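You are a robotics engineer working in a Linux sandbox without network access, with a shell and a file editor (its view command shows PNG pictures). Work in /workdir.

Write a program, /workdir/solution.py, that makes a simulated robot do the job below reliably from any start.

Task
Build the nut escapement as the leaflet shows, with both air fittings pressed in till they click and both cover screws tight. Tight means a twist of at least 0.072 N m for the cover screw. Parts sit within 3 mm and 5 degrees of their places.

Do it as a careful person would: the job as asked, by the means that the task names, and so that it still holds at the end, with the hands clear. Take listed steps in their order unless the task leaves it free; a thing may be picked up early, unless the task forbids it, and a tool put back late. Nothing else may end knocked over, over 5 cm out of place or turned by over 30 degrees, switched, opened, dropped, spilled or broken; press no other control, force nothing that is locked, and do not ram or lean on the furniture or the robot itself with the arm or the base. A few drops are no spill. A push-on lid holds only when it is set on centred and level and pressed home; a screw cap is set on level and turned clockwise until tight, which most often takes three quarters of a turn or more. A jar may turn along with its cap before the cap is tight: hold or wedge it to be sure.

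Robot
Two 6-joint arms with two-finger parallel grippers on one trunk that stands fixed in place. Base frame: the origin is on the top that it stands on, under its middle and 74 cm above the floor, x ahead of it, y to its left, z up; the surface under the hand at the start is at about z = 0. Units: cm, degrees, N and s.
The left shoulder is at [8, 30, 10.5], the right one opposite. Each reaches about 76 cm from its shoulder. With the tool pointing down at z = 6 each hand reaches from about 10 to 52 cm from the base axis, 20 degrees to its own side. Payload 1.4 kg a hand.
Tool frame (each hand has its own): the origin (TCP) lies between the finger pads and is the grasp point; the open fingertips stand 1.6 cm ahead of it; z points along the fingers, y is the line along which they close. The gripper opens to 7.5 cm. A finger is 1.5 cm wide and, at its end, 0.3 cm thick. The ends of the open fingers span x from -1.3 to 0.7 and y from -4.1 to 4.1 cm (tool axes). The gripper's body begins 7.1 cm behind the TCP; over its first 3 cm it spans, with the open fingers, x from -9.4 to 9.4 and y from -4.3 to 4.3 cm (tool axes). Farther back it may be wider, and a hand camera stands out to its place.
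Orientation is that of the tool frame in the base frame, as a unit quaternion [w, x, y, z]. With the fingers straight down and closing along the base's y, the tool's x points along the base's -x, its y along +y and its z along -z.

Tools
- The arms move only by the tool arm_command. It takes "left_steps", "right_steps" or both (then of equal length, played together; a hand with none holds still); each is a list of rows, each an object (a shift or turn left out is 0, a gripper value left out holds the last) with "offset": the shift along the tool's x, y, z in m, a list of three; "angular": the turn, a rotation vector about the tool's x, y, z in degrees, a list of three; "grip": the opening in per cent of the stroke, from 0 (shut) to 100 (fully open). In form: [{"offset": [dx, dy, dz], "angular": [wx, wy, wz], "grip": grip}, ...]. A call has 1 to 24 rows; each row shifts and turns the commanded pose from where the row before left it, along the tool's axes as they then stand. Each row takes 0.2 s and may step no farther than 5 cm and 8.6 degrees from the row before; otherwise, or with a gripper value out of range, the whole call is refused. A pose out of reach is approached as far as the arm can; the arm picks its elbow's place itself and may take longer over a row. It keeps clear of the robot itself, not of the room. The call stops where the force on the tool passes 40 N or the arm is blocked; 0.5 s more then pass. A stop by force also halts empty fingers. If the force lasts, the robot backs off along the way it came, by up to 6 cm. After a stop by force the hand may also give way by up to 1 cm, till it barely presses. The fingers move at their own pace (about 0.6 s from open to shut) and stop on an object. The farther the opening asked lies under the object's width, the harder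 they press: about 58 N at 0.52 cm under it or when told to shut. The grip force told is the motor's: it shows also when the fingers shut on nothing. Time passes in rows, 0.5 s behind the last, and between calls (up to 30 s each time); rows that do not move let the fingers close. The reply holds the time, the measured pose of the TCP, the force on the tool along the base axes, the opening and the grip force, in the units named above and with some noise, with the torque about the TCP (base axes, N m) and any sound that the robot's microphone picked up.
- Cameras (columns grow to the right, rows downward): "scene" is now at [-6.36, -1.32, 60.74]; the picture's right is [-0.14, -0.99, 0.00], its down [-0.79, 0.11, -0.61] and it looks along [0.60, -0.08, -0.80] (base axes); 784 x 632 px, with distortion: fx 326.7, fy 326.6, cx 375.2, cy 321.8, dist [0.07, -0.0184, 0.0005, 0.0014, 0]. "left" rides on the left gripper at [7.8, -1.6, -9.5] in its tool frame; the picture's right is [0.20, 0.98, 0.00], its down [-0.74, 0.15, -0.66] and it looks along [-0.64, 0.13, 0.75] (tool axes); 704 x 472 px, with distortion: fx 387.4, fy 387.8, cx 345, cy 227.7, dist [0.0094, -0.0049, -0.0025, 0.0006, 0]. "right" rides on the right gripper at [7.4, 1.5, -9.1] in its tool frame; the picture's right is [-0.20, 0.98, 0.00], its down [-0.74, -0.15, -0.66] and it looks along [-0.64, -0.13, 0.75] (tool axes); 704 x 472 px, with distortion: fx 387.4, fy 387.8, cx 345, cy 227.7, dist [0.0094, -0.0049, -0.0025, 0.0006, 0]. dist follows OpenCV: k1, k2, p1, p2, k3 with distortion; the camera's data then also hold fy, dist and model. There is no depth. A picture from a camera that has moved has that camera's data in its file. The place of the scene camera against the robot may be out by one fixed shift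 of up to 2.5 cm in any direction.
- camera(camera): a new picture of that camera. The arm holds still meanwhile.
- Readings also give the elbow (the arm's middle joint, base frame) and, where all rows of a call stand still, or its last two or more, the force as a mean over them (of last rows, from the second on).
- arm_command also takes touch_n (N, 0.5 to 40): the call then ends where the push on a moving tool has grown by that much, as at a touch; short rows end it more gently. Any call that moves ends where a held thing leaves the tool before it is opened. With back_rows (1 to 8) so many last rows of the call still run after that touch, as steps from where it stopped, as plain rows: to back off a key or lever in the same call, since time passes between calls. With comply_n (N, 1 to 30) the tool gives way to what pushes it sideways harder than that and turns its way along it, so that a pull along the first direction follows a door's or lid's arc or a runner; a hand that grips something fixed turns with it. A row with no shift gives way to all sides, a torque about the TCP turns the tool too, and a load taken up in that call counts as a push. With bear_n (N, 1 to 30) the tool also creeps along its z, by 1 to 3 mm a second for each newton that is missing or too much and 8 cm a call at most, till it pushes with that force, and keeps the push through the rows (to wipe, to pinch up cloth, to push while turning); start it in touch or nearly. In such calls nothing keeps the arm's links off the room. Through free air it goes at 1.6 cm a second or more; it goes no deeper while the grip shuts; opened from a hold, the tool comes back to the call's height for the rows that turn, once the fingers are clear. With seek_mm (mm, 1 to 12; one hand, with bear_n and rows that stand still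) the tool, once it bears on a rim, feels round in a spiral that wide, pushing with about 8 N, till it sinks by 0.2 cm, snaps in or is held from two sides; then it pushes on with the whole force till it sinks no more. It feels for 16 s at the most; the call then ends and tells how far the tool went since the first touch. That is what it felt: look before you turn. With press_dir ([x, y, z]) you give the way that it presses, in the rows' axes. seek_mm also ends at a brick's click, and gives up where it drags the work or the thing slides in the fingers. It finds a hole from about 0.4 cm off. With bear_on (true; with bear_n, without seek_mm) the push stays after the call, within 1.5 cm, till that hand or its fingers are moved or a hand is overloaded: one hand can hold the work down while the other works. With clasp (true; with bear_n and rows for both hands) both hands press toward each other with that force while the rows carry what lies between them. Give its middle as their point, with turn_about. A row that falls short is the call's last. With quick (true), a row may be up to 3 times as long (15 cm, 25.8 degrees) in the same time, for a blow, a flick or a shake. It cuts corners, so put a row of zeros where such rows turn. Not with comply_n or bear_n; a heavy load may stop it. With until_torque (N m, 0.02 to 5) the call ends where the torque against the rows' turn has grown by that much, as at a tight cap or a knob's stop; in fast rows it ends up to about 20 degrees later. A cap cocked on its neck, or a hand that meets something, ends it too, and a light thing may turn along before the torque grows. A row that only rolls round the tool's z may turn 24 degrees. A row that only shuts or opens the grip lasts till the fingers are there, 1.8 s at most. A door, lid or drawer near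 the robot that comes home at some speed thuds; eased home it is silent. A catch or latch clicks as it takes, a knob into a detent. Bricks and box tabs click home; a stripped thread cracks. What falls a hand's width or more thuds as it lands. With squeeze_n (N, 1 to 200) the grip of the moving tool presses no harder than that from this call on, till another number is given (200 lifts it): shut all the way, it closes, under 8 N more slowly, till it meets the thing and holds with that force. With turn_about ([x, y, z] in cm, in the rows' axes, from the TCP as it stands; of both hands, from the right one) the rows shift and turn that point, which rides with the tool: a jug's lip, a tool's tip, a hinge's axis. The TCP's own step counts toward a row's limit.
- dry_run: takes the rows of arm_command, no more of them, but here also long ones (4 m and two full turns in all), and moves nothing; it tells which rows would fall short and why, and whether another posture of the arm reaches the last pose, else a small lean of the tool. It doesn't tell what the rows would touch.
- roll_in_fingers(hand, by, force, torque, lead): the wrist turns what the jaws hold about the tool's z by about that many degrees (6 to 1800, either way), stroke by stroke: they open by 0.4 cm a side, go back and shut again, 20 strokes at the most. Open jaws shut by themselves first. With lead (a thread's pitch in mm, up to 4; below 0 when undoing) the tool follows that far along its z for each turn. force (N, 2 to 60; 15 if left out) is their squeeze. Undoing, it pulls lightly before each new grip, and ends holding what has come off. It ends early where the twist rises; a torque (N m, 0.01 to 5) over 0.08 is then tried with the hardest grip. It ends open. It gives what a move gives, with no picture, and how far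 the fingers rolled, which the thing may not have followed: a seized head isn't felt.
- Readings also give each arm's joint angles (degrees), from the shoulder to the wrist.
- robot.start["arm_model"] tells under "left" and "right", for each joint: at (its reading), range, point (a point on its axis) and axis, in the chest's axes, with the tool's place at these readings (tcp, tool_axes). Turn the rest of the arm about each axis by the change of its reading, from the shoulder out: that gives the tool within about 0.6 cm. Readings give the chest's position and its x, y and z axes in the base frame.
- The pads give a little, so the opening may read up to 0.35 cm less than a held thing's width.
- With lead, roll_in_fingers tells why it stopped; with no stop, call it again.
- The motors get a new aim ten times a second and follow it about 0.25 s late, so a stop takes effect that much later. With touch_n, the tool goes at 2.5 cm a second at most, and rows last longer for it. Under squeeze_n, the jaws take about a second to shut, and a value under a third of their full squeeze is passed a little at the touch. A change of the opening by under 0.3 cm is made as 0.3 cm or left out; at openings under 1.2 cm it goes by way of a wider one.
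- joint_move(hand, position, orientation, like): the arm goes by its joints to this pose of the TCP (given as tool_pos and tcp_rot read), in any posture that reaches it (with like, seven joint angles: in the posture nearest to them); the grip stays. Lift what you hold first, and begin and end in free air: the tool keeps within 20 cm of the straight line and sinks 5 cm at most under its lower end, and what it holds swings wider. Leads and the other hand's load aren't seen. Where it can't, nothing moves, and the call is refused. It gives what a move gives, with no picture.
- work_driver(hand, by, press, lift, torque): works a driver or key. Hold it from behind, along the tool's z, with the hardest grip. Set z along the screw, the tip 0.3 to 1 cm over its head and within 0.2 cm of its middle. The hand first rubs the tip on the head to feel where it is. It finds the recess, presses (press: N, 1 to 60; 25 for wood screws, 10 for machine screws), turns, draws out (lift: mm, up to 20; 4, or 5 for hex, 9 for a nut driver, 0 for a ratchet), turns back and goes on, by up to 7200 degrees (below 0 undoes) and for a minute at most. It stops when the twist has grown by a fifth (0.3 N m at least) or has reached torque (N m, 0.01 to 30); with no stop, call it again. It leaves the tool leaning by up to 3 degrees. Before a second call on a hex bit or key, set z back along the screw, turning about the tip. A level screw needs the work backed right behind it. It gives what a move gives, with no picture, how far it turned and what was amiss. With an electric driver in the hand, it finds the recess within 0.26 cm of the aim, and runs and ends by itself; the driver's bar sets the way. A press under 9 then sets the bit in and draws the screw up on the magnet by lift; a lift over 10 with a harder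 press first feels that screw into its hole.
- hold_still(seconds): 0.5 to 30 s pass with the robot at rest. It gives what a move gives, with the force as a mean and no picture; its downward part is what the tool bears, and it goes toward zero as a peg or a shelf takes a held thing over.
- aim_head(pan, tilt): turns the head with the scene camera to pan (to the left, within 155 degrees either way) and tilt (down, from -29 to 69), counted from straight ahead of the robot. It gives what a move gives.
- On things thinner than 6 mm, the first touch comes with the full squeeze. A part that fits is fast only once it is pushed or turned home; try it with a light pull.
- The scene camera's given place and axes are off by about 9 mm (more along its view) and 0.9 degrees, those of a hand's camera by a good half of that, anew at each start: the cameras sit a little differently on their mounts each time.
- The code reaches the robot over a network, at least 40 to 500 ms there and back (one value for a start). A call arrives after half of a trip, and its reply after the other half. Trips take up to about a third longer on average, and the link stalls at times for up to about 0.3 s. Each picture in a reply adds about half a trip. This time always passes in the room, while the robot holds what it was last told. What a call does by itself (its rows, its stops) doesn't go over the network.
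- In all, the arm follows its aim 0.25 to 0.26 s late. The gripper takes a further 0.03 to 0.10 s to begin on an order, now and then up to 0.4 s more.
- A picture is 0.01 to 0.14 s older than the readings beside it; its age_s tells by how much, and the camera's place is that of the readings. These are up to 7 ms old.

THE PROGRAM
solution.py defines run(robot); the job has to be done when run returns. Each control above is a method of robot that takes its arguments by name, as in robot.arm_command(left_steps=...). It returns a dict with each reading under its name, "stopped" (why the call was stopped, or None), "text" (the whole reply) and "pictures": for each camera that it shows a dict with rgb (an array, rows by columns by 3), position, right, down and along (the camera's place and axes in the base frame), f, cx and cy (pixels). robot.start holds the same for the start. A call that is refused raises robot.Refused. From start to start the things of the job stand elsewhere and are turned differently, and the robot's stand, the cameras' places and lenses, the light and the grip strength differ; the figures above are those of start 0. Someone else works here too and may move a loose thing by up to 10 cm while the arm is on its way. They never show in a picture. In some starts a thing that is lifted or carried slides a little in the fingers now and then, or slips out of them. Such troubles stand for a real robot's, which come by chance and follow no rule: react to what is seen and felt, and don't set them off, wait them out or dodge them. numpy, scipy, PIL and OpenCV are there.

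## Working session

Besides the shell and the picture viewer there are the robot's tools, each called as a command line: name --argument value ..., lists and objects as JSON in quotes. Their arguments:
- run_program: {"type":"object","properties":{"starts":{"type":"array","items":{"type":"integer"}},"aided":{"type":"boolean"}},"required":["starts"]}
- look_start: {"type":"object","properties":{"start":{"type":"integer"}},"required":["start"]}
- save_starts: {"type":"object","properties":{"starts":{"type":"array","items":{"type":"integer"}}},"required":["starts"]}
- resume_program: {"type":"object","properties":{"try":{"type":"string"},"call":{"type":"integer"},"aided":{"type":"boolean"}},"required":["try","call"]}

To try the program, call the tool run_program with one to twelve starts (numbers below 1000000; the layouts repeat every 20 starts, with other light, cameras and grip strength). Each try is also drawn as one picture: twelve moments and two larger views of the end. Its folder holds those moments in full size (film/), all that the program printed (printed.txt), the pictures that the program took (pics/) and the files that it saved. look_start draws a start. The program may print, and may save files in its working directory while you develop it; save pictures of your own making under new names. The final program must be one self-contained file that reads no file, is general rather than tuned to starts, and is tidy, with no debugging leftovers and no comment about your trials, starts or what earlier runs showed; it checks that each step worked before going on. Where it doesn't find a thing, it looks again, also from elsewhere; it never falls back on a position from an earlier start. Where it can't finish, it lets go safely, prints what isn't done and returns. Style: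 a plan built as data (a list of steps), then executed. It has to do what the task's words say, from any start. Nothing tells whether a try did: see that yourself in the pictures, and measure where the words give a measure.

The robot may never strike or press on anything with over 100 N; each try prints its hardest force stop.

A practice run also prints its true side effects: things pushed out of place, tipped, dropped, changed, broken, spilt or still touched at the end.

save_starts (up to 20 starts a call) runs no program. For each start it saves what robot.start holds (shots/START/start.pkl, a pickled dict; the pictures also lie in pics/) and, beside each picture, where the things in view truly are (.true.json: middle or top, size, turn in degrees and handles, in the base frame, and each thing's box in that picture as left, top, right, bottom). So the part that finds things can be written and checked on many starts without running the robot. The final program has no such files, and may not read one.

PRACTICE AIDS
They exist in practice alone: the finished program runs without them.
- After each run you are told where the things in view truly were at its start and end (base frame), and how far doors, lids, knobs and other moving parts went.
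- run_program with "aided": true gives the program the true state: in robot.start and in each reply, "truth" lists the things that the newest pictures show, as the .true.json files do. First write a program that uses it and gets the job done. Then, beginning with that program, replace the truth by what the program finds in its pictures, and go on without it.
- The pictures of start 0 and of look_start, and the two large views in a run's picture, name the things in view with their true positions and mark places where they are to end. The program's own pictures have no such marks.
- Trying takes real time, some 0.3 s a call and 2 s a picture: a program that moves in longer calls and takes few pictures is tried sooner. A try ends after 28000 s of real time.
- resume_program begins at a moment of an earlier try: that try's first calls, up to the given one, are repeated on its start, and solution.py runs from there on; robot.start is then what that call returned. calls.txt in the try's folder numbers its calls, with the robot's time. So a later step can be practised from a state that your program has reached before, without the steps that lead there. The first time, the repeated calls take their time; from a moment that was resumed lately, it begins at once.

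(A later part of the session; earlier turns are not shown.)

```bash
cd /workdir/dev && cat d_arm.py
```

```text
from a_geom import *


# ---------------------------------------------------------------------------
# The arms: joint angles are azimuth, shoulder, elbow, pitch, side and roll
# ---------------------------------------------------------------------------

SHOULDER_REACH, UPPER_ARM, FOREARM, WRIST_LINK, FOREARM_BEND = 2.0, 26.4, 25.22, 7.4, 13.78
WRIST_TO_TCP = np.array([4.4, 0.0, 16.63])
JOINT_LOW = np.array([-125.0, -45.0, 28.0, -86.0, -80.0, -116.0])
JOINT_HIGH = np.array([125.0, 110.0, 150.0, 86.5, 80.0, 116.0])
STROKE = 7.5
AZIMUTH_PLAY = 0.2
FRICTION_LAG = np.array([0.35, 0.85, 0.9, 0.65, 0.5, 0.55])
ROW_SHIFT, ROW_TURN, ROWS_PER_CALL = 4.5, 8.0, 24


def link_frames(shoulder, q):
    """The frame of each joint and, last, that of the TCP."""
    steps = (shift(*shoulder) @ turn(Z, q[0]),
             shift(SHOULDER_REACH) @ turn(Y, q[1]),
             shift(z=UPPER_ARM) @ turn(Y, q[2] - FOREARM_BEND),
             shift(z=FOREARM) @ turn(Y, q[3] + FOREARM_BEND),
             shift(z=WRIST_LINK) @ turn(X, q[4]),
             turn(Z, q[5]),
             shift(*WRIST_TO_TCP))
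    return list(itertools.accumulate(steps, np.matmul))


def tool_pose(shoulder, q):
    return link_frames(shoulder, q)[-1]


def joint_angles(shoulder, tool):
    """The joint angles for one tool pose or an array of them; out of reach, the elbow comes out straight."""
    axes = tool[..., :3, :3]
    wrist = tool[..., :3, 3] - axes @ WRIST_TO_TCP - shoulder
    azimuth = np.arctan2(wrist[..., 1], wrist[..., 0])
    cos, sin = np.cos(azimuth)[..., None], np.sin(azimuth)[..., None]
    outward = cos * axes[..., 0, :] + sin * axes[..., 1, :]
    across = cos * axes[..., 1, :] - sin * axes[..., 0, :]
    pitch = np.arctan2(outward[..., 2], axes[..., 2, 2]) % (2 * np.pi)
    reach = np.hypot(wrist[..., 0], wrist[..., 1]) - SHOULDER_REACH - WRIST_LINK * np.sin(pitch)
    height = wrist[..., 2] - WRIST_LINK * np.cos(pitch)
    bend = np.arccos(np.clip((reach ** 2 + height ** 2 - UPPER_ARM ** 2 - FOREARM ** 2)
                             / (2 * UPPER_ARM * FOREARM), -1.0, 1.0))
    lean = np.arctan2(reach, height) - np.arctan2(FOREARM * np.sin(bend), UPPER_ARM + FOREARM * np.cos(bend))
    elbow = bend + math.radians(FOREARM_BEND)
    return np.degrees(np.stack([azimuth, lean, elbow, pitch - lean - elbow,
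                                -np.arcsin(np.clip(across[..., 2], -1.0, 1.0)),
                                np.arctan2(across[..., 0], across[..., 1])], axis=-1))


def joint_margin(q):
    return np.minimum(q - JOINT_LOW, JOINT_HIGH - q).min(axis=-1)


def joint_effects(shoulder, q, point):
    """What a degree at each joint does to a point on the tool (cm) and to its orientation (degrees)."""
    frames = link_frames(shoulder, q)
    axes = np.array([frame[:3, column] for frame, column in zip(frames, (2, 1, 1, 1, 0, 2))])
    levers = point - np.array([frame[:3, 3] for frame in frames[:6]])
    return np.vstack([np.radians(np.cross(axes, levers)).T, axes.T])


class Arm:
    """One arm. 'joints' is where the motors are and 'aim' where they are told to be."""

    def __init__(self, robot, side, errors):
        self.robot, self.side, self.errors = robot, side, errors
        points = np.array(robot.start["arm_model"][side]["point"]) + robot.start["chest position"]
        self.shoulder = np.array([points[0, 0], points[0, 1], points[1, 2]])
        self.outward = 1.0 if side == "left" else -1.0
        self.joints, self.play = None, 0.0
        self.read(robot.start)
        self.aim, self.aim_known = self.joints.copy(), False
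        self.lag = np.c_[np.zeros(6), FRICTION_LAG]
        self.lag_spread = np.array([np.diag([0.3, 0.25 * friction]) ** 2 for friction in FRICTION_LAG])
        self.camera = self.stated_camera = inverse(self.reading) @ stated_pose(robot.start["pictures"][side])
        self.held, self.heard = None, ""

    def read(self, reply):
        w, x, y, z = reply[self.side + "_tcp_rot"]
        self.reading = pose(reply[self.side + "_tool_pos"], Rotation.from_quat([x, y, z, w]).as_matrix())
        joints = joint_angles(self.shoulder, self.reading)
        told = np.delete(reply[self.side + "_joint angles"], 2) - 90.0 * np.eye(6)[4]
        told[[0, 4, 5]] *= -self.outward
        sharpness = joint_effects(self.shoulder, joints, self.reading[:3, 3]) * np.array([[4.0]] * 3 + [[1.0]] * 3)
        joints += np.linalg.solve(sharpness.T @ sharpness + np.eye(6), told - joints)
        self.note(joints)
        self.reply, self.opening = reply, reply[self.side + "_opening"]
        self.force = np.array(reply[self.side + "_wrist_force"])

    def read_picture(self, picture):
        """The arm may have crept since the last reply, and the camera's data tell where to."""
        self.reading = stated_pose(picture) @ inverse(self.stated_camera)
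        self.note(joint_angles(self.shoulder, self.reading))

    def note(self, joints):
        if self.joints is not None:
            self.play = float(np.clip(self.play + self.joints[0] - joints[0], -AZIMUTH_PLAY, AZIMUTH_PLAY))
            self.errors.drift(self.side, joints - self.joints)
        self.joints = joints

    def links(self):
        return self.joints + self.play * np.eye(6)[0]

    def true_pose(self, links=None, errors=None):
        offsets, mount, hand = (self.errors.values if errors is None else errors)[ERRORS[self.side]].reshape(3, 6)
        q = (self.links() if links is None else links) + offsets
        return shift(*self.shoulder) @ from_twist(mount) @ tool_pose(np.zeros(3), q) @ from_twist(hand)

    def links_for(self, tool):
        offsets, mount, hand = self.errors.values[ERRORS[self.side]].reshape(3, 6)
        plain = inverse(shift(*self.shoulder) @ from_twist(mount)) @ tool @ inverse(from_twist(hand))
        return joint_angles(np.zeros(3), plain) - offsets

    def links_near(self, tool):
        """Link angles for that place of the TCP, with the tool leaning outward as far as the wrist needs it."""
        sideways = np.cross(unit((tool[:3, 3] - self.shoulder) * (1, 1, 0)), Z)
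        for _ in range(8):
            links = self.links_for(tool)
            excess = max(links[3] - JOINT_HIGH[3], JOINT_LOW[2] - links[2]) + 1.5
            if excess < 0.3:
                break
            tool = pose(tool[:3, 3], rotation(sideways * min(0.4 * excess, 6.0)) @ tool[:3, :3])
        return np.clip(links, JOINT_LOW, JOINT_HIGH)

    def call(self, control, **arguments):
        reply = getattr(self.robot, control)(**arguments)
        self.read(reply)
        self.heard += reply["text"]
        if reply["stopped"] or control != "arm_command":
            self.aim, self.aim_known = self.joints.copy(), False
        return reply

    def jump(self, aim):
        """Sets the aim outright; rows only count on from the last one."""
        aim = np.clip(aim, JOINT_LOW, JOINT_HIGH)
        goal = tool_pose(self.shoulder, aim)
        x, y, z, w = Rotation.from_matrix(goal[:3, :3]).as_quat()
        reply = self.call("joint_move", hand=self.side, position=goal[:3, 3].tolist(), orientation=[w, x, y, z])
        if not reply["stopped"]:
            self.aim, self.aim_known = aim, True

    def send(self, aims, opening=None, **options):
        """Plays the aims, a row each or more where a step is too long. False if the robot stopped short."""
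        rows, last = [], tool_pose(self.shoulder, self.aim)
        aims = np.clip(aims, JOINT_LOW - 1.0, JOINT_HIGH + 1.0)
        for aim in aims:
            goal = tool_pose(self.shoulder, aim)
            whole = twist_of(inverse(last) @ goal)
            count = max(1, math.ceil(norm(whole[:3]) / (ROW_SHIFT + 0.4)), math.ceil(norm(whole[3:]) / (ROW_TURN + 0.5)))
            for index in range(count):
                following = between(last, goal, 1.0 / (count - index))
                step = np.round(twist_of(inverse(last) @ following), 7)
                rows.append({"offset": (step[:3] / 100).tolist(), "angular": step[3:].tolist()})
                last = following
        if opening is not None:
            rows[0]["grip"] = float(np.clip(100 * opening / STROKE, 0, 100))
        self.aim = aims[-1]
        for first in range(0, len(rows), ROWS_PER_CALL):
            steps = {self.side + "_steps": rows[first:first + ROWS_PER_CALL]}
            if self.call("arm_command", **steps, **options)["stopped"]:
                return False
        return True

    def grip(self, opening, **options):
        return self.send([self.aim] * 2, opening, **options)

    def follow(self, path, opening=None, rest=1):
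        """Takes the links along a path, each motor aimed ahead by what friction and play take up."""
        aims, links, lead, play = [], self.links(), self.aim - self.joints, self.play
        start, way = self.joints, np.zeros(6)
        for following in path:
            moving = np.abs(following - links) > 0.015
            way = np.where(moving, np.sign(following - links), way)
            lead = np.where(moving, self.lag[:, 0] + way * self.lag[:, 1], lead)
            play = -AZIMUTH_PLAY * way[0] if moving[0] else play
            links = np.where(moving, following, links)
            aims.append(links + lead - play * np.eye(6)[0])
        return self.send(aims + aims[-1:] * rest, opening), way * (np.abs(self.joints - start) > 0.12)

    def learn_lag(self, way, noise):
        """Each joint rests short of its aim by a sag under load plus or minus its friction; both are filtered."""
        self.lag_spread += np.diag([0.5 * noise, 0.1 * noise]) ** 2
        for joint in np.flatnonzero(way):
            row, spread = np.array([1.0, way[joint]]), self.lag_spread[joint]
            gain = spread @ row / (row @ spread @ row + noise ** 2)
            self.lag[joint] += gain * np.clip(self.aim[joint] - self.joints[joint] - row @ self.lag[joint], -1.5, 1.5)
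            self.lag_spread[joint] = spread - np.outer(gain, row @ spread)
        self.lag[:, 1] = np.clip(self.lag[:, 1], 0.4 * FRICTION_LAG, 2.0 * FRICTION_LAG)

    def change_load(self):
        self.lag[:, 0] = 0.0
        self.lag_spread[:, 0, 0] += 0.6 ** 2

    def travel(self, corners, opening=None):
        """Goes through free air from one set of link angles to the next."""
        path, last = [], self.links()
        for corner in corners:
            frames = [tool_pose(self.shoulder, last + (corner - last) * share) for share in np.linspace(0, 1, 5)]
            steps = np.array([twist_of(inverse(a) @ b) for a, b in zip(frames, frames[1:])])
            count = math.ceil(4 * max(np.linalg.norm(steps[:, :3], axis=1).max() / ROW_SHIFT,
                                      np.linalg.norm(steps[:, 3:], axis=1).max() / ROW_TURN, 0.01))
            path += list(np.linspace(last, corner, count + 1)[1:])
            last = corner
        if not self.aim_known:
            self.jump(self.joints)
        done, way = self.follow(path, opening)
        if done and np.abs(self.links() - last).max() > 3.5:
            self.jump(last)
        elif done:
            self.learn_lag(way, 0.25)
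        return done

    def glide(self, goal, step=1.5, opening=None, free=True):
        """Takes the tool straight to a pose; 'free' tells that it touches nothing there."""
        start = self.true_pose()
        whole = twist_of(inverse(start) @ goal)
        count = max(1, math.ceil(norm(whole[:3]) / step), math.ceil(norm(whole[3:]) / (3 * step)))
        path = [self.links_near(between(start, goal, (index + 1) / count)) for index in range(count)]
        done, way = self.follow(path, opening)
        if done and free:
            self.learn_lag(way, 0.15)
        return done

    def miss(self, goal, point):
        """How far a point on the tool, and the tool's orientation, are from where the goal has them."""
        here = self.true_pose()
        return np.r_[apply(goal, point) - apply(here, point), rotation_vector(goal @ inverse(here))]

    def trim(self, goal, point, tolerance, tries=5):
        """Brings the tool to a pose within the tolerances, moving as few joints as will do."""
        for _ in range(tries):
            miss = self.miss(goal, point) / tolerance
            if np.abs(miss).max() < 1.0:
                return True
            effects = joint_effects(self.shoulder, self.links(), apply(self.reading, point)) / tolerance[:, None]
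            options = []
            for chosen in itertools.product((0.0, 1.0), repeat=6):
                used = effects * chosen
                step = np.linalg.solve(used.T @ used + 0.05 * np.eye(6), used.T @ miss)
                unsure = (used ** 2).sum(axis=0) @ np.array([0.1, 0.07, 0.07, 0.05, 0.05, 0.05]) ** 2
                options.append((((miss - used @ step) ** 2).sum() + 0.5 * unsure + 0.02 * sum(chosen), tuple(step)))
            step = np.array(min(options[1:])[1])
            before = self.joints
            done, way = self.follow([self.links() + step], rest=2)
            if not done:
                return False
            self.learn_lag(way, 0.08)
            stuck = (np.abs(step) > 0.03) & (way == 0) & (np.abs(self.joints - before) < 0.4 * np.abs(step))
            self.lag += 0.05 * stuck[:, None] * np.c_[np.sign(step), np.ones(6)]
        return np.abs(self.miss(goal, point) / tolerance).max() < 1.0


def stated_pose(picture):
    axes = np.array([picture["right"], picture["down"], picture["along"]]).T
    return pose(picture["position"], Rotation.from_matrix(axes).as_matrix())


# ---------------------------------------------------------------------------
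# What the readings and the cameras' data get wrong, learnt from the pictures
# ---------------------------------------------------------------------------

ERRORS = {"left": slice(0, 18), "right": slice(18, 36), "scene": slice(36, 42), "base": slice(42, 45)}
ARM_SPREAD = [1.2, 0.7, 0.7, 2.0, 2.0, 2.0] + [0.4, 0.5, 0.15, 0.6, 0.5, 0.4] + [0.06, 0.06, 0.15, 0.4, 0.3, 0.4]


class Errors:
    """A Kalman filter over each arm's joint, mount and hand offsets, the scene camera and the base's place."""

    def __init__(self):
        self.values = np.zeros(45)
        self.spread = np.diag(np.square(ARM_SPREAD * 2 + [1.8] * 3 + [0.9] * 3 + [4.0, 4.0, 5.0]))

    def loosen(self, name, amounts):
        index = ERRORS[name].start + np.arange(len(amounts))
        self.spread[index, index] += np.square(amounts)

    def drift(self, side, motion):
        self.loosen(side, 0.012 + 0.012 * np.sqrt(np.abs(motion)))

    def slopes(self, predict):
        """How a predicted pose depends on each error."""
        back = inverse(predict(self.values))
        return np.array([twist_of(back @ predict(self.values + 0.01 * step)) / 0.01 for step in np.eye(45)]).T

    def update(self, slopes, prior, change, posterior):
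        gain = self.spread @ slopes.T @ np.linalg.inv(prior)
        self.values = self.values + gain @ change
        self.spread = self.spread - gain @ (prior - posterior) @ gain.T
```

```bash
cd /workdir/dev && cat c_vision.py
```

```text
from b_shape import *


# ---------------------------------------------------------------------------
# Pictures, and fitting a shape's edges to them
# ---------------------------------------------------------------------------

# Each colour's range of warmth, greenness and brightness, as logarithms counted from the mat's.
COLOURS = {"mat": ((-0.25, 0.2), (-0.15, 0.15), (-9, 9)),
           "grey": ((0.2, 0.9), (-0.13, 0.13), (-9, 9)),
           "chrome": ((0.15, 0.9), (-0.13, 0.13), (-9, 9)),
           "light": ((0.3, 0.95), (-0.13, 0.13), (-0.2, 9)),
           "dark": ((0.2, 0.85), (-0.13, 0.13), (-9, 0.3)),
           "brass": ((0.95, 9), (0.09, 9), (-9, 9)),
           "amber": ((0.75, 1.9), (0.02, 0.35), (-9, 0.4)),
           "brown": ((0.85, 1.8), (-0.2, 0.05), (-9, 9)),
           "red": ((0.8, 9), (-9, -0.25), (-9, 9)),
           "orange": ((1.3, 9), (-0.38, 0.2), (-0.3, 9)),
           "blue": ((-9, -0.2), (-0.25, 0.35), (-9, 9))}
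COLOUR_INDEX = {name: index for index, name in enumerate(COLOURS)}
DIRECTIONS = 8


def tones(rgb):
    red, green, blue = np.log(cv2.GaussianBlur(rgb.astype(np.float32), (0, 0), 0.7) + 6).transpose(2, 0, 1)
    return np.stack([red - blue, green - blue - 0.55 * (red - blue), (red + green + blue) / 3])


def mat_tone(rgb):
    """The tone of the blue mat, which fills much of the picture."""
    values = tones(rgb).reshape(3, -1)
    bluish = values[0] < np.percentile(values[0], 12) + 0.1
    return np.median(values[:, bluish], axis=1)


class Picture:
    def __init__(self, data, mat):
        self.rgb, self.mat = data["rgb"], mat
        self.focal = np.array([data["f"], data.get("fy", data["f"])])
        self.centre = np.array([data["cx"], data["cy"]])
        self.lens = np.array(data.get("dist", np.zeros(5)), float)
        self.size = np.array(self.rgb.shape[1::-1])
        self.image = cv2.GaussianBlur(self.rgb.astype(np.float32) / 255, (0, 0), 0.6)
        self.blind = np.zeros(self.rgb.shape[:2], np.uint8)

    def project(self, points):
        """Pixels of points in the camera's frame."""
        depth = np.maximum(points[..., 2], 0.5)
        x, y = np.clip(points[..., 0] / depth, -3, 3), np.clip(points[..., 1] / depth, -3, 3)
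        k1, k2, p1, p2, k3 = self.lens
        r = np.minimum(x * x + y * y, 2.6)
        bulge = 1 + r * (k1 + r * (k2 + r * k3))
        return self.centre + self.focal * np.stack([x * bulge + 2 * p1 * x * y + p2 * (r + 2 * x * x),
                                                    y * bulge + 2 * p2 * x * y + p1 * (r + 2 * y * y)], axis=-1)

    def rays(self, pixels):
        plane = ((np.array(pixels, float) - self.centre) / self.focal).reshape(-1, 1, 2)
        return np.c_[cv2.undistortPoints(plane, np.eye(3), self.lens).reshape(-1, 2), np.ones(len(plane))]

    def at(self, layer, pixels):
        columns, rows = np.clip(np.round(pixels), 0, self.size - 1).astype(int).T
        return layer[..., rows, columns]

    def shows(self, pixels):
        return ((pixels > 3) & (pixels < self.size - 4)).all(axis=-1) & (self.at(self.blind, pixels) == 0)

    def silhouette(self, shape, seen, margin=0):
        layer = np.zeros_like(self.blind)
        for block in shape.blocks:
            corners = apply(seen, block.corners)
            if corners[:, 2].min() > 0.5:
                cv2.fillConvexPoly(layer, cv2.convexHull(np.round(self.project(corners)).astype(np.int32)), 1)
        return cv2.dilate(layer, np.ones((2 * margin + 1,) * 2, np.uint8))

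    def colours(self):
        """For each colour, how well each pixel has it."""
        values = tones(self.rgb) - self.mat[:, None, None].astype(np.float32)
        layers = {name: np.min([np.clip(0.5 + np.minimum(value - low, high - value) / soft, 0, 1)
                                for value, (low, high), soft in zip(values, ranges, (0.16, 0.08, 0.4))], axis=0)
                  for name, ranges in COLOURS.items()}
        glare = np.clip((self.image[..., :2].min(axis=2) - 0.85) / 0.1, 0, 0.8)
        for name, alike in (("brass", glare), ("amber", glare), ("grey", glare), ("chrome", glare),
                            ("light", 0.7 * layers["grey"]), ("dark", 0.5 * layers["grey"])):
            layers[name] = np.maximum(layers[name], alike)
        return np.array(list(layers.values()))

    def slopes(self):
        """For each direction, how clearly each pixel lies on an edge with that normal."""
        across, down = (cv2.Sobel(self.image, -1, *order) / 8 for order in ((1, 0), (0, 1)))
        xx, yy, xy = (across ** 2).sum(axis=2), (down ** 2).sum(axis=2), (across * down).sum(axis=2)
        contrast = (xx + yy) / (self.image.mean(axis=2) + 0.15) ** 2
        angle = np.arctan2(2 * xy, xx - yy)
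        return np.array([contrast / (contrast + 0.07 ** 2) * np.maximum(np.cos(angle - 2 * np.pi * k / DIRECTIONS), 0) ** 2
                         for k in range(DIRECTIONS)], np.float32)

    def crossings(self, pixels, normals, reach):
        """Offsets and strengths of the strongest edges across each normal."""
        steps = np.arange(-reach - 1.5, reach + 1.6, 0.5)
        profile = sum(cv2.remap(self.image, ((pixels + aside * normals[:, ::-1] * (-1, 1))[:, None]
                                             + steps[:, None] * normals[:, None]).astype(np.float32),
                                None, cv2.INTER_CUBIC, borderMode=cv2.BORDER_REPLICATE) for aside in (-1, 0, 1)) / 3
        slope = np.linalg.norm(profile[:, 2:] - profile[:, :-2], axis=2)
        before, here, after = slope[:, :-2], slope[:, 1:-1], slope[:, 2:]
        peak = (here > before) & (here >= after)
        strength = peak * here / (profile[:, 2:-2].mean(axis=2) + 0.15)
        offset = steps[2:-2] + peak * 0.25 * (before - after) / np.minimum(before - 2 * here + after, -1e-9)
        best = np.argsort(-strength, axis=1)[:, :5]
        return np.take_along_axis(offset, best, 1), np.take_along_axis(strength, best, 1)


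class View:
    """A shape to be found in a picture, and the screens (shape and pose in the camera's frame) that may hide it."""

    def __init__(self, picture, shape, screens=()):
        self.picture, self.shape, self.screens = picture, shape, screens

    def scale(self, seen):
        """Pixels to the centimetre."""
        return self.picture.focal[0] / norm(apply(seen, self.shape.middle))

    def open_to_sight(self, points):
        clear = self.picture.shows(self.picture.project(points)) & (points[:, 2] > 2)
        for shape, seen in self.screens:
            back = inverse(seen)
            clear[clear] = ~shape.hides(back[:3, 3], apply(back, points[clear]), 0.06)
        return clear

    def edges(self, seen):
        """Points, weights, pixels and normals of the edges in sight, and their share of all that face the camera."""
        rows = self.shape.edges(inverse(seen)[:3, 3])
        points = apply(seen, rows[:, :3])
        pixels = self.picture.project(points)
        run = self.picture.project(points + 0.01 * rows[:, 3:6] @ seen[:3, :3].T) - pixels
        keep = self.open_to_sight(points) & (np.linalg.norm(run, axis=1) * points[:, 2] > 0.002 * self.picture.focal[0])
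        return rows[keep, :3], rows[keep, 6], pixels[keep], unit(run[keep])[:, ::-1] * (-1, 1), keep.sum() / max(len(keep), 1)

    def shifts(self, seen, points, normals):
        """How each edge point moves along its normal, in pixels, as the pose changes."""
        local = apply(seen, points)
        scaled = normals * self.picture.focal / local[:, 2:]
        along = np.c_[scaled, -(scaled * local[:, :2]).sum(axis=1) / local[:, 2]] @ seen[:3, :3]
        return np.c_[along, np.radians(np.cross(points, along))]

    def colouring(self, seen):
        """How well the silhouette has the shape's colours, and how well its surroundings lack them."""
        _, inner, inner_colours, outer, outer_colours = self.shape.outline(inverse(seen)[:3, 3])
        means = []
        for points, colours, mirroring in ((inner, inner_colours, 0.5), (outer, outer_colours, 0.0)):
            points = apply(seen, points)
            clear = self.open_to_sight(points)
            layers = self.picture.at(self.picture.colours, self.picture.project(points[clear]))
            values = layers[[COLOUR_INDEX[colour] for colour in colours[clear]], np.arange(clear.sum())]
            values = np.maximum(values, mirroring * (colours[clear] == "chrome"))
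            means.append((values.sum() + 0.5) / (len(values) + 1))
        return float(means[0]), float(1 - means[1])


class Match:
    """A pose in the camera's frame, its spread, and the share of the edges that the picture bears out."""

    def __init__(self, seen, spread, support=0.0, in_sight=0.0, count=0):
        self.seen, self.spread, self.support, self.in_sight, self.count = seen, spread, support, in_sight, count


def nearest_edges(offsets, strengths, expected, blur):
    """The likely offset of each edge point and the trust in it."""
    odds = strengths ** 2 / (strengths ** 2 + 0.06 ** 2) * np.sqrt(np.minimum(strengths, 0.6))
    odds = odds * np.exp(-0.5 * ((offsets - expected[:, None]) / blur) ** 2)
    total = odds.sum(axis=1)
    return (odds * offsets).sum(axis=1) / np.maximum(total, 1e-12), total / (total + 0.03)


def fit(views, start, expected, spread, blur):
    """Moves a pose till the edges lie on the pictures' edges, starting from 'blur' pixels off."""
    seen, stiffness = start, np.linalg.inv(spread)
    for blur in np.geomspace(max(blur, 1.0), 0.7, 3 + int(2.2 * math.log(max(blur, 1.0)))):
        found = []
        for view in views:
            points, weights, pixels, normals, in_sight = view.edges(seen)
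            if len(points) < 8:
                return Match(expected, spread)
            found.append((view, points, weights, pixels, normals,
                          view.picture.crossings(pixels, normals, max(3, round(2.5 * blur)))))
        for _ in range(3):
            total, pull = stiffness.copy(), -stiffness @ twist_of(inverse(expected) @ seen)
            borne, weight = 0.0, 0.0
            for view, points, weights, pixels, normals, crossings in found:
                moved = ((view.picture.project(apply(seen, points)) - pixels) * normals).sum(axis=1)
                offset, trust = nearest_edges(*crossings, moved, blur)
                shifts = view.shifts(seen, points, normals)
                weighted = shifts.T * trust * weights / (2 * blur) ** 2
                total, pull = total + weighted @ shifts, pull + weighted @ (offset - moved)
                borne, weight = borne + trust @ weights, weight + weights.sum()
            seen = seen @ from_twist(np.linalg.solve(total, pull))
    return Match(seen, np.linalg.inv(total), borne / weight, in_sight, len(points))


def best_fit(views, expected, spread, tries=1):
    """The best of several fits that start scattered as widely as the pose is uncertain."""
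    points, _, _, normals, _ = views[0].edges(expected)
    if len(points) < 8:
        return Match(expected, spread)
    shifts = views[0].shifts(expected, points, normals)
    blur = math.sqrt(((shifts @ spread) * shifts).sum(axis=1).mean())
    scatter = np.random.default_rng(0).multivariate_normal(np.zeros(6), spread, tries)
    matches = [fit(views, expected, expected, spread, min(blur, 14.0))]
    for index, twist in enumerate(scatter[1:]):
        matches.append(fit(views, expected @ from_twist(twist * (index > 0)), expected, spread, min(blur / 2, 3 + index % 3 * 3)))
    return max(matches, key=lambda match: match.support * match.count ** 0.25
               * (1 - 0.002 * surprise(twist_of(inverse(expected) @ match.seen), spread)))


def surprise(change, spread):
    return float(change @ np.linalg.solve(spread, change))


def spread_of(*deviations):
    return np.diag(np.square(np.array(deviations, float)))


def carrier(relative):
    """What a small change of one frame does to another, which has the pose 'relative' in the first."""
    axes, origin = relative[:3, :3], relative[:3, 3]
    return np.block([[axes.T, axes.T @ np.radians(np.cross(np.eye(3), origin)).T], [np.zeros((3, 3)), axes.T]])


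def carried(spread, relative):
    return carrier(relative) @ spread @ carrier(relative).T


# ---------------------------------------------------------------------------
# Searching a picture for a shape that lies in a known way, anywhere and turned anyhow
# ---------------------------------------------------------------------------

TILE = 48


class Search:
    def __init__(self, picture, camera, taken, blind):
        """'camera' is the camera's pose; 'taken' marks the pixels of other things and 'blind' those of the robot."""
        self.picture, self.camera, self.blind = picture, camera, blind
        self.taken = np.maximum(taken, blind).astype(np.float32)
        self.stacks = {}

    def stack(self, step):
        """Edge layers, then colour layers, then layers for the lack of each colour, one cell to 'step' pixels."""
        if step not in self.stacks:
            free, seeing = 1 - self.taken, 1 - self.blind
            slopes = np.array([cv2.dilate(layer, np.ones((step | 1,) * 2, np.uint8)) for layer in self.picture.slopes])
            layers = np.vstack([(1.4 * slopes - 0.8 * slopes.mean(axis=0)) * seeing + 0.2 * (1 - seeing),
                                self.picture.colours * free + 0.4 * self.taken,
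                                (1 - self.picture.colours) * free + 0.7 * self.taken]).astype(np.float32)
            cells = np.array([cv2.GaussianBlur(cv2.blur(layer, (step | 1,) * 2)[::step, ::step], (0, 0), 0.6) for layer in layers])
            width = TILE // step
            padded = np.pad(cells, ((0, 0), (width, width), (width, width)), constant_values=0.25)
            self.stacks[step] = np.lib.stride_tricks.sliding_window_view(padded, (width, width), axis=(1, 2))
        return self.stacks[step]

    def on_plane(self, pixels, height):
        rays = self.picture.rays(pixels) @ self.camera[:3, :3].T
        return self.camera[:3, 3] + rays * (height - self.camera[2, 3]) / np.minimum(rays[:, 2:], -0.05)

    def scores(self, shape, placed, step):
        """How well the shape matches at each shift within a tile."""
        seen = inverse(self.camera) @ placed
        edges, inner, inner_colours, outer, outer_colours = shape.outline(inverse(seen)[:3, 3])
        pixels = self.picture.project(apply(seen, np.vstack([edges[:, :3], inner, outer, edges[:, :3] + 0.05 * edges[:, 3:6]])))
        run = pixels[-len(edges):] - pixels[:len(edges)]
        layers = np.r_[np.round(np.arctan2(run[:, 0], -run[:, 1]) / np.pi * DIRECTIONS).astype(int) % DIRECTIONS,
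                       [DIRECTIONS + COLOUR_INDEX[colour] for colour in inner_colours],
                       [DIRECTIONS + len(COLOURS) + COLOUR_INDEX[colour] for colour in outer_colours]].astype(int)
        weights = np.r_[0.5 * edges[:, 6] / edges[:, 6].sum(), np.full(len(inner), 0.33 / len(inner)),
                        np.full(len(outer), 0.17 / max(len(outer), 1))].astype(np.float32)
        stack = self.stack(step)
        cells = np.round(pixels[:-len(edges)] / step).astype(int) + TILE // step - TILE // step // 2
        columns, rows = np.clip(cells, 0, np.array(stack.shape[2:0:-1]) - 1).T
        return np.tensordot(weights, stack[layers, rows, columns], 1)

    def candidates(self, shape, lying, period, allowed, count):
        """The best poses, each 'lying' moved and turned in the plane; the looks repeat every 'period' degrees."""
        middle = apply(lying, shape.middle)
        lying = shift(-middle[0], -middle[1]) @ lying
        own = self.picture.colours[[COLOUR_INDEX[colour] for colour in set(shape.skin[2])]].max(axis=0) * (1 - self.taken)
        own, found = cv2.blur(own, (3, 3)), []
        for u, v in itertools.product(*(range(TILE // 2, size + TILE // 2, TILE) for size in self.picture.size)):
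            spot = self.on_plane([(u, v)], middle[2])[0]
            distance = norm(spot - self.camera[:3, 3])
            scale = self.picture.focal[0] / apply(inverse(self.camera), spot)[2]
            half = TILE // 2 + int(0.3 * shape.radius * scale)
            coloured = own[max(v - half, 0):v + half, max(u - half, 0):u + half]
            if not allowed(spot, 0.13 * distance) or (coloured > 0.5).sum() < min(0.25 * (shape.radius * scale) ** 2, 250):
                continue
            step = max(size for size in (1, 2, 3, 4, 6, 8) if size <= max(1, (0.12 + 0.04 * shape.radius) * scale))
            turns = np.arange(0, period, period / math.ceil(period / min(20, 3.2 * math.degrees(step / scale / shape.radius))))
            scores = np.array([self.scores(shape, flat(*spot[:2], yaw=yaw) @ lying, step) for yaw in turns])
            peaks = (scores == maximum_filter(scores, (3, 7, 7), mode=("wrap", "nearest", "nearest"))) & (scores > 0.8 * scores.max())
            for index, row, column in np.argwhere(peaks):
                pixel = np.array([u, v]) + (np.array([column, row]) - TILE // step // 2) * step
                found.append((scores[index, row, column], self.on_plane([pixel], middle[2])[0], turns[index]))
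        chosen = []
        for _, spot, yaw in sorted(found, key=lambda item: -item[0]):
            if len(chosen) < count and allowed(spot, 0.0) and all(
                    norm(spot - other) > 0.3 + 0.15 * shape.radius or abs(wrap((yaw - turned) * 360 / period)) * period / 360 > 25
                    for other, turned in chosen):
                chosen.append((spot, yaw))
        return [flat(*spot[:2], yaw=yaw) @ lying for spot, yaw in chosen]
```

```bash
cd /workdir/dev && cat e_world.py
```

```text
from c_vision import *
from d_arm import *


# ---------------------------------------------------------------------------
# The things of the job
# ---------------------------------------------------------------------------

UPRIGHT, ON_REST = np.eye(4), shift(z=1.2)
ON_SIDE = [turn(axis, angle) for axis in (Y, X) for angle in (90, -90)]


def lying(shape, tipped):
    return shift(z=-apply(tipped, shape.corners)[:, 2].min()) @ tipped


class Thing:
    """'period' is the turn about its own z that changes nothing. 'stances' are its usual ways to lie, 'tips' rare ones."""

    def __init__(self, name, shape, period, stances=(UPRIGHT,), tips=()):
        self.name, self.shape, self.period = name, shape, period
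        self.stances, self.odd_stances = stances, [lying(shape, tip) for tip in tips]
        self.pose, self.stance, self.last_spot, self.on_base, self.confirmed = None, None, None, None, False

    @property
    def fitted(self):
        return self.on_base is not None

    @property
    def middle(self):
        return apply(self.pose, self.shape.middle)

    def guess(self):
        """The pose, set exactly into the stance that it has."""
        if self.stance is None:
            return self.pose
        moved = self.pose @ inverse(self.stance)
        return flat(*moved[:2, 3], yaw=yaw_of(moved)) @ self.stance

    def stance_of(self, placed):
        return min([*self.stances, *self.odd_stances, UPRIGHT], key=lambda stance: norm(stance[2] - placed[2]))

    def nearest_turn(self, other):
        """Of the poses that are as good as its own, the one most like the other."""
        turns = [self.pose @ turn(Z, angle) for angle in range(0, 360, self.period if self.period > 60 else 1)]
        return max(turns, key=lambda turned: np.trace(turned[:3, :3].T @ other[:3, :3]))

    def forget(self):
        self.last_spot = self.middle if self.pose is not None else self.last_spot
        self.pose, self.on_base, self.confirmed = None, None, False


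def make_things():
    """Large and boldly coloured things come first, so that they can't be taken for the small ones."""
    rail, fitting, screw = strip_shape(1.5, 0.97, [0], "grey"), fitting_shape(), screw_shape()
    on_flat, leaning = [lying(fitting, turn(X, 88))], [turn(Y, angle) for angle in (-11, 11, -22, 22)]
    things = [Thing("base", base_shape(), 360),
              Thing("leaflet", leaflet_shape(), 360),
              Thing("guide", guide_shape(), 180, tips=ON_SIDE[:1]),
              Thing("driver", driver_shape(), 360),
              Thing("plate", strip_shape(4.8, 0.77, span(1.65), "brass"), 180, (ON_REST, UPRIGHT), leaning[:1]),
              Thing("stand", stand_shape(), 360),
              Thing("first rail", rail, 180, (ON_REST, UPRIGHT), ON_SIDE[2:3] + leaning[:1]),
              Thing("second rail", rail, 180, (ON_REST, UPRIGHT), ON_SIDE[2:3] + leaning[:1]),
              Thing("cover", cover_shape(), 360, (UPRIGHT, ON_REST), leaning + [turn(X, 15), turn(X, -15)]),
              Thing("plate rest", rest_shape(15.0), 180),
              Thing("cover rest", rest_shape(6.0), 180),
              Thing("holder", holder_shape(), 180),
              Thing("shuttle", shuttle_shape(), 360, tips=ON_SIDE[:2]),
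              Thing("cylinder", cylinder_shape(), 360, tips=ON_SIDE[:2]),
              Thing("sensor", sensor_shape(), 60, tips=[turn(X, 92)]),
              Thing("first fitting", fitting, 60, on_flat),
              Thing("second fitting", fitting, 60, on_flat),
              Thing("first screw", screw, 10, [shift(z=0.45)], [turn(X, 87)]),
              Thing("second screw", screw, 10, [shift(z=0.45)], [turn(X, 87)])]
    return {thing.name: thing for thing in things}


def arm_shape(arm, with_hand):
    """The mount and the links of an arm in the base frame, on the large side."""
    x, y, z = arm.shoulder
    joints = [frame[:3, 3] for frame in link_frames(arm.shoulder, arm.links())]
    shape = Shape().box((x - 4.5, x + 4.5), (y - 11, y + 11), (0, 0.5), "dark").rod((x, y, 0), (x, y, z + 5), 6.0, "dark")
    for a, b, radius in zip(joints[1:3 + with_hand], joints[2:5], (5.0, 5.5, 4.5)):
        for start, end in itertools.pairwise(np.linspace(a - 3 * unit(b - a), b + 4 * unit(b - a), 4)):
            shape.rod(start, end, radius, "dark")
    return shape.add(hand_shape(round(arm.opening, 1)), arm.true_pose()) if with_hand else shape


# ---------------------------------------------------------------------------
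# Keeping track of where the things are
# ---------------------------------------------------------------------------

GRIPPER_BODY_ROW = 385
LEVEL = spread_of(0.6, 0.6, 0.03, 0.2, 0.2, 6.0)
LOOSE = spread_of(0.6, 0.6, 0.6, 6.0, 6.0, 6.0)
FIXED = spread_of(0.03, 0.03, 0.03, 0.1, 0.1, 0.08)
TABLE = np.stack(np.meshgrid(np.arange(-2.0, 66.0), np.arange(-75.0, 76.0), [0.0], indexing="ij"), axis=-1)[:, :, 0]


class Shot:
    """A picture from an arm's camera or, with no arm, from the scene camera."""

    def __init__(self, data, mat, errors, arms, arm=None):
        self.picture, self.errors, self.arm, self.stated = Picture(data, mat), errors, arm, stated_pose(data)
        self.screens = []
        if arm:
            self.links, self.picture.blind[GRIPPER_BODY_ROW:] = arm.links(), 1
            self.screens.append((jaws_shape(round(arm.opening, 2)), inverse(arm.camera)))
            if arm.held:
                self.screens.append((arm.held.thing.shape, inverse(arm.camera) @ arm.held.pose))
        for other in arms:
            self.picture.blind |= self.picture.silhouette(arm_shape(other, other is not arm), inverse(self.camera()), 2)
        self.blind = np.max([self.picture.blind] + [self.picture.silhouette(*screen, 2) for screen in self.screens], axis=0)
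        self.slopes = errors.slopes(self.camera)

    def camera(self, values=None):
        values = self.errors.values if values is None else values
        if self.arm:
            return self.arm.true_pose(self.links, values) @ self.arm.camera
        return self.stated @ from_twist(values[ERRORS["scene"]])


class Sighting:
    """The fit of a shape that should lie at the guess, give or take the freedom and the errors."""

    def __init__(self, shot, view, guess, freedom, tries=1, start=None, stance=None, is_base=False):
        self.shot, self.view, self.stance, back = shot, view, stance, inverse(shot.camera())
        self.expected = back @ guess
        self.slopes = -carrier(self.expected) @ shot.slopes
        if is_base:
            self.slopes[:, ERRORS["base"]] = np.eye(6)[:, [0, 1, 5]]
        self.prior = self.slopes @ shot.errors.spread @ self.slopes.T + freedom
        if start is None:
            self.match = best_fit([view], self.expected, self.prior, tries)
        else:
            self.match = fit([view], back @ start, self.expected, self.prior, 0.5 * view.scale(back @ start))
        self.change = twist_of(inverse(self.expected) @ self.match.seen)
        self.inner, self.outer = view.colouring(self.match.seen)
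        self.score = 0.55 * self.match.support + 0.33 * self.inner + 0.12 * self.outer
        self.merit = self.score * (0.75 + 0.25 * self.match.in_sight)
        self.good = self.score > 0.68 and self.inner > 0.4 and self.match.in_sight > 0.3

    @property
    def pose(self):
        return self.shot.camera() @ self.match.seen

    def teach(self):
        self.shot.errors.update(self.slopes, self.prior, self.change, self.match.spread)


def planar(freedom, placed):
    """A spread that is told along the table's axes, in the axes of a thing placed so."""
    return carried(freedom, pose(matrix=placed[:3, :3]))


class World:
    def __init__(self, robot):
        self.robot, self.errors, self.things = robot, Errors(), make_things()
        self.arms = [Arm(robot, side, self.errors) for side in ("left", "right")]
        self.base, self.base_anchor = self.things["base"], None
        self.mats = {name: mat_tone(data["rgb"]) for name, data in robot.start["pictures"].items()}
        self.bare = np.zeros(TABLE.shape[:2], bool)

    def known(self, *without):
        return [thing for thing in self.things.values() if thing.pose is not None and thing not in without]

    def view(self, shot, thing, placed):
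        back = inverse(shot.camera())
        eye, middle = shot.camera()[:3, 3], apply(placed, thing.shape.middle)
        screens = [(other.shape, back @ other.pose) for other in self.known(thing)
                   if norm(np.cross(other.middle - eye, unit(middle - eye))) < other.shape.radius + thing.shape.radius]
        return View(shot.picture, thing.shape, shot.screens + screens)

    def taken(self, shot, *without):
        back = inverse(shot.camera())
        layers = [shot.picture.silhouette(thing.shape, back @ thing.pose, 1) for thing in self.known(*without)]
        return np.max(layers + [shot.blind], axis=0)

    def map_table(self, shot):
        """Notes where the picture shows the bare mat."""
        points = apply(inverse(shot.camera()), TABLE.reshape(-1, 3))
        pixels = shot.picture.project(points)
        shown = shot.picture.shows(pixels) & (shot.picture.at(shot.blind, pixels) == 0) & (points[:, 2] > 0.3 * np.linalg.norm(points, axis=1))
        bare = shot.picture.at(shot.picture.colours[COLOUR_INDEX["mat"]], pixels) > 0.3
        shown &= bare | (shot.picture.at(self.taken(shot), pixels) == 0)
        self.bare = np.where(shown, bare, self.bare.ravel()).reshape(self.bare.shape)

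    def on_table(self, spot, margin):
        ys = TABLE[0, self.bare.sum(axis=0) > 10, 1]
        return 3 - margin < spot[0] < 68 + margin and ys.min() + 3 - margin < spot[1] < ys.max() - 3 + margin

    def sight(self, shot, thing, guess, stance):
        """Fits a thing in the stance guessed or, where that is clearly better, lying anyhow."""
        view = self.view(shot, thing, guess)
        best = Sighting(shot, view, guess, LOOSE if stance is None else planar(LEVEL, guess), start=guess, stance=stance)
        if shot.arm and thing.shape.radius > 3 and best.score > 0.5 and (best.score < 0.88 or stance is None):
            loose = Sighting(shot, view, best.pose, LOOSE, 4)
            best = loose if loose.merit > best.merit + 0.03 or stance is None else best
        for level in thing.stances if best.stance is None else ():
            moved = best.pose @ inverse(level)
            if abs(moved[2, 3]) < 0.4 and tilt_of(moved) < 3.5:
                guess = flat(*moved[:2, 3], yaw=yaw_of(moved)) @ level
                return Sighting(shot, view, guess, planar(LEVEL, guess), start=best.pose, stance=level)
        return best

    def search(self, shot, thing, allowed, stances):
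        """The best sighting of a thing in one of the stances on the allowed part of the table, if it is a good one."""
        search, options = Search(shot.picture, shot.camera(), self.taken(shot, thing), shot.blind), [(0.0, None)]
        for rank, stance in enumerate(stances):
            period = thing.period if tilt_of(stance) < 1 else 360
            for guess in search.candidates(thing.shape, stance, period, allowed, 4):
                sighting = self.sight(shot, thing, guess, None if 3 < tilt_of(stance) < 80 else stance)
                options.append((sighting.good * (sighting.merit - 0.02 * (rank > 0)), sighting))
        return max(options, key=lambda option: option[0])[1]

    def accept(self, thing, sighting):
        if sighting.shot.arm and sighting.stance is not None and sighting.score > 0.85 and thing.shape.radius > 3:
            sighting.teach()
        thing.pose, thing.stance = sighting.pose, sighting.stance
        thing.confirmed = sighting.view.scale(sighting.match.seen) > 11

    def check(self, shot, thing):
        """Looks whether a thing is still about where it was, and forgets it if not."""
        middle = thing.middle
        sighting = self.sight(shot, thing, thing.guess(), thing.stance) if thing.confirmed else None
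        for stances in (thing.stances, thing.odd_stances):
            if not sighting or not sighting.good or sighting.score < 0.76:
                other = self.search(shot, thing, lambda spot, margin: norm((spot - middle)[:2]) < 3 + margin, stances)
                if other and not (sighting and sighting.good and sighting.merit > other.merit):
                    sighting = other
        if sighting and sighting.good:
            self.accept(thing, sighting)
        else:
            thing.forget()

    def in_sight(self, shot, thing):
        seen = inverse(shot.camera()) @ thing.pose
        view = self.view(shot, thing, thing.pose)
        return view.scale(seen) > 11 and view.edges(seen)[4] > 0.5

    def missing(self):
        held = [arm.held.thing for arm in self.arms if arm.held]
        return [thing for thing in self.things.values() if thing.pose is None and thing not in held]

    def find(self, shot, things, wanted=None):
        """Searches the picture for these things; for the wanted one also in its rare stances."""
        for thing in things:
            if thing.name.endswith("screw") and thing is not wanted:
                continue
            sighting = self.search(shot, thing, self.on_table, thing.stances)
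            if not sighting and thing is wanted:
                sighting = self.search(shot, thing, self.on_table, thing.odd_stances)
            if sighting:
                self.accept(thing, sighting)

    def review(self, shot, wanted=None):
        """Brings what is known of the loose things up to date with a hand camera's picture."""
        for thing in self.known(self.base, self.things["leaflet"]):
            if not thing.fitted and (thing is wanted or self.in_sight(shot, thing)):
                self.check(shot, thing)
        self.find(shot, self.missing(), wanted)
        self.map_table(shot)

    def blank_spots(self):
        """Points to look at: those with the most table about them that is neither bare nor known come first."""
        blank = ~self.bare
        for thing in self.known():
            blank &= np.linalg.norm(TABLE - thing.middle, axis=2) > thing.shape.radius + 1
        spots = [np.array([x, self.base.middle[1] + y, 0.0]) for x in (16, 32, 47) for y in (-36, -18, 0, 18, 36)]
        return sorted(spots, key=lambda spot: -(blank & (np.abs(TABLE - spot).max(axis=2) < 9)).sum())

    # -- The base and what is on it -------------------------------------------

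    def anchor_base(self, sighting):
        self.base_anchor = flat(*sighting.pose[:2, 3], yaw=yaw_of(sighting.pose))
        self.errors.values[ERRORS["base"]] = 0.0
        self.errors.loosen("base", (4.0, 4.0, 5.0))
        self.take_base(self.sight_base(sighting.shot, sighting.pose))

    def base_guess(self):
        x, y, yaw = self.errors.values[ERRORS["base"]]
        return self.base_anchor @ flat(x, y, yaw=yaw)

    def sight_base(self, shot, start=None):
        guess = self.base_guess()
        return Sighting(shot, self.view(shot, self.base, guess), guess, FIXED, 1, start, is_base=True)

    def take_base(self, sighting):
        sighting.teach()
        self.base.pose = sighting.pose if sighting.shot.arm else self.base_guess()
        for thing in self.known():
            thing.pose = self.base.pose @ thing.on_base if thing.fitted else thing.pose

    def locate_base(self, shot):
        sighting = self.sight_base(shot)
        if sighting.match.support < 0.72 or norm(sighting.change[:3]) > 0.8:
            middle, search = self.base.middle, Search(shot.picture, shot.camera(), shot.blind, shot.blind)
            starts = search.candidates(self.base.shape, UPRIGHT, 360, lambda spot, margin: norm(spot - middle) < 9 + margin, 4)
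            sighting = max([sighting] + [self.sight_base(shot, start) for start in starts], key=lambda each: each.merit)
        if sighting.match.support > 0.55:
            self.take_base(sighting)
        return sighting.match.support > 0.55

    def locate_fitted(self, shot, thing):
        """Measures where within its play a fitted thing lies."""
        view = self.view(shot, thing, thing.pose)
        match = best_fit([view], inverse(shot.camera()) @ thing.pose, spread_of(0.04, 0.04, 0.02, 0.1, 0.1, 0.5))
        if match.support > 0.6:
            thing.pose = shot.camera() @ match.seen
            thing.on_base = inverse(self.base.pose) @ thing.pose

    def sits(self, shot, thing, seats):
        """Whether the picture shows the thing in one of the seats; if so it counts as fitted."""
        seat = max(seats, key=lambda each: np.trace(each[:3, :3].T @ thing.pose[:3, :3]))
        view, back = self.view(shot, thing, seat), inverse(shot.camera())
        snug, loose = (best_fit([view], back @ seat, spread, tries) for spread, tries in
                       ((spread_of(0.05, 0.05, 0.03, 0.3, 0.3, 0.6 if thing.period > 60 else 20), 3),
                        (spread_of(0.2, 0.2, 0.6, 4.0, 4.0, 4.0 if thing.period > 60 else 20), 8)))
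        fits = snug.support > max(loose.support - 0.1, 0.55) and norm(twist_of(inverse(back @ seat) @ snug.seen)[:3]) < 0.22
        thing.pose, thing.stance, thing.confirmed = shot.camera() @ (snug if fits else loose).seen, None, True
        if fits:
            thing.on_base = inverse(self.base.pose) @ thing.pose
        return fits
```

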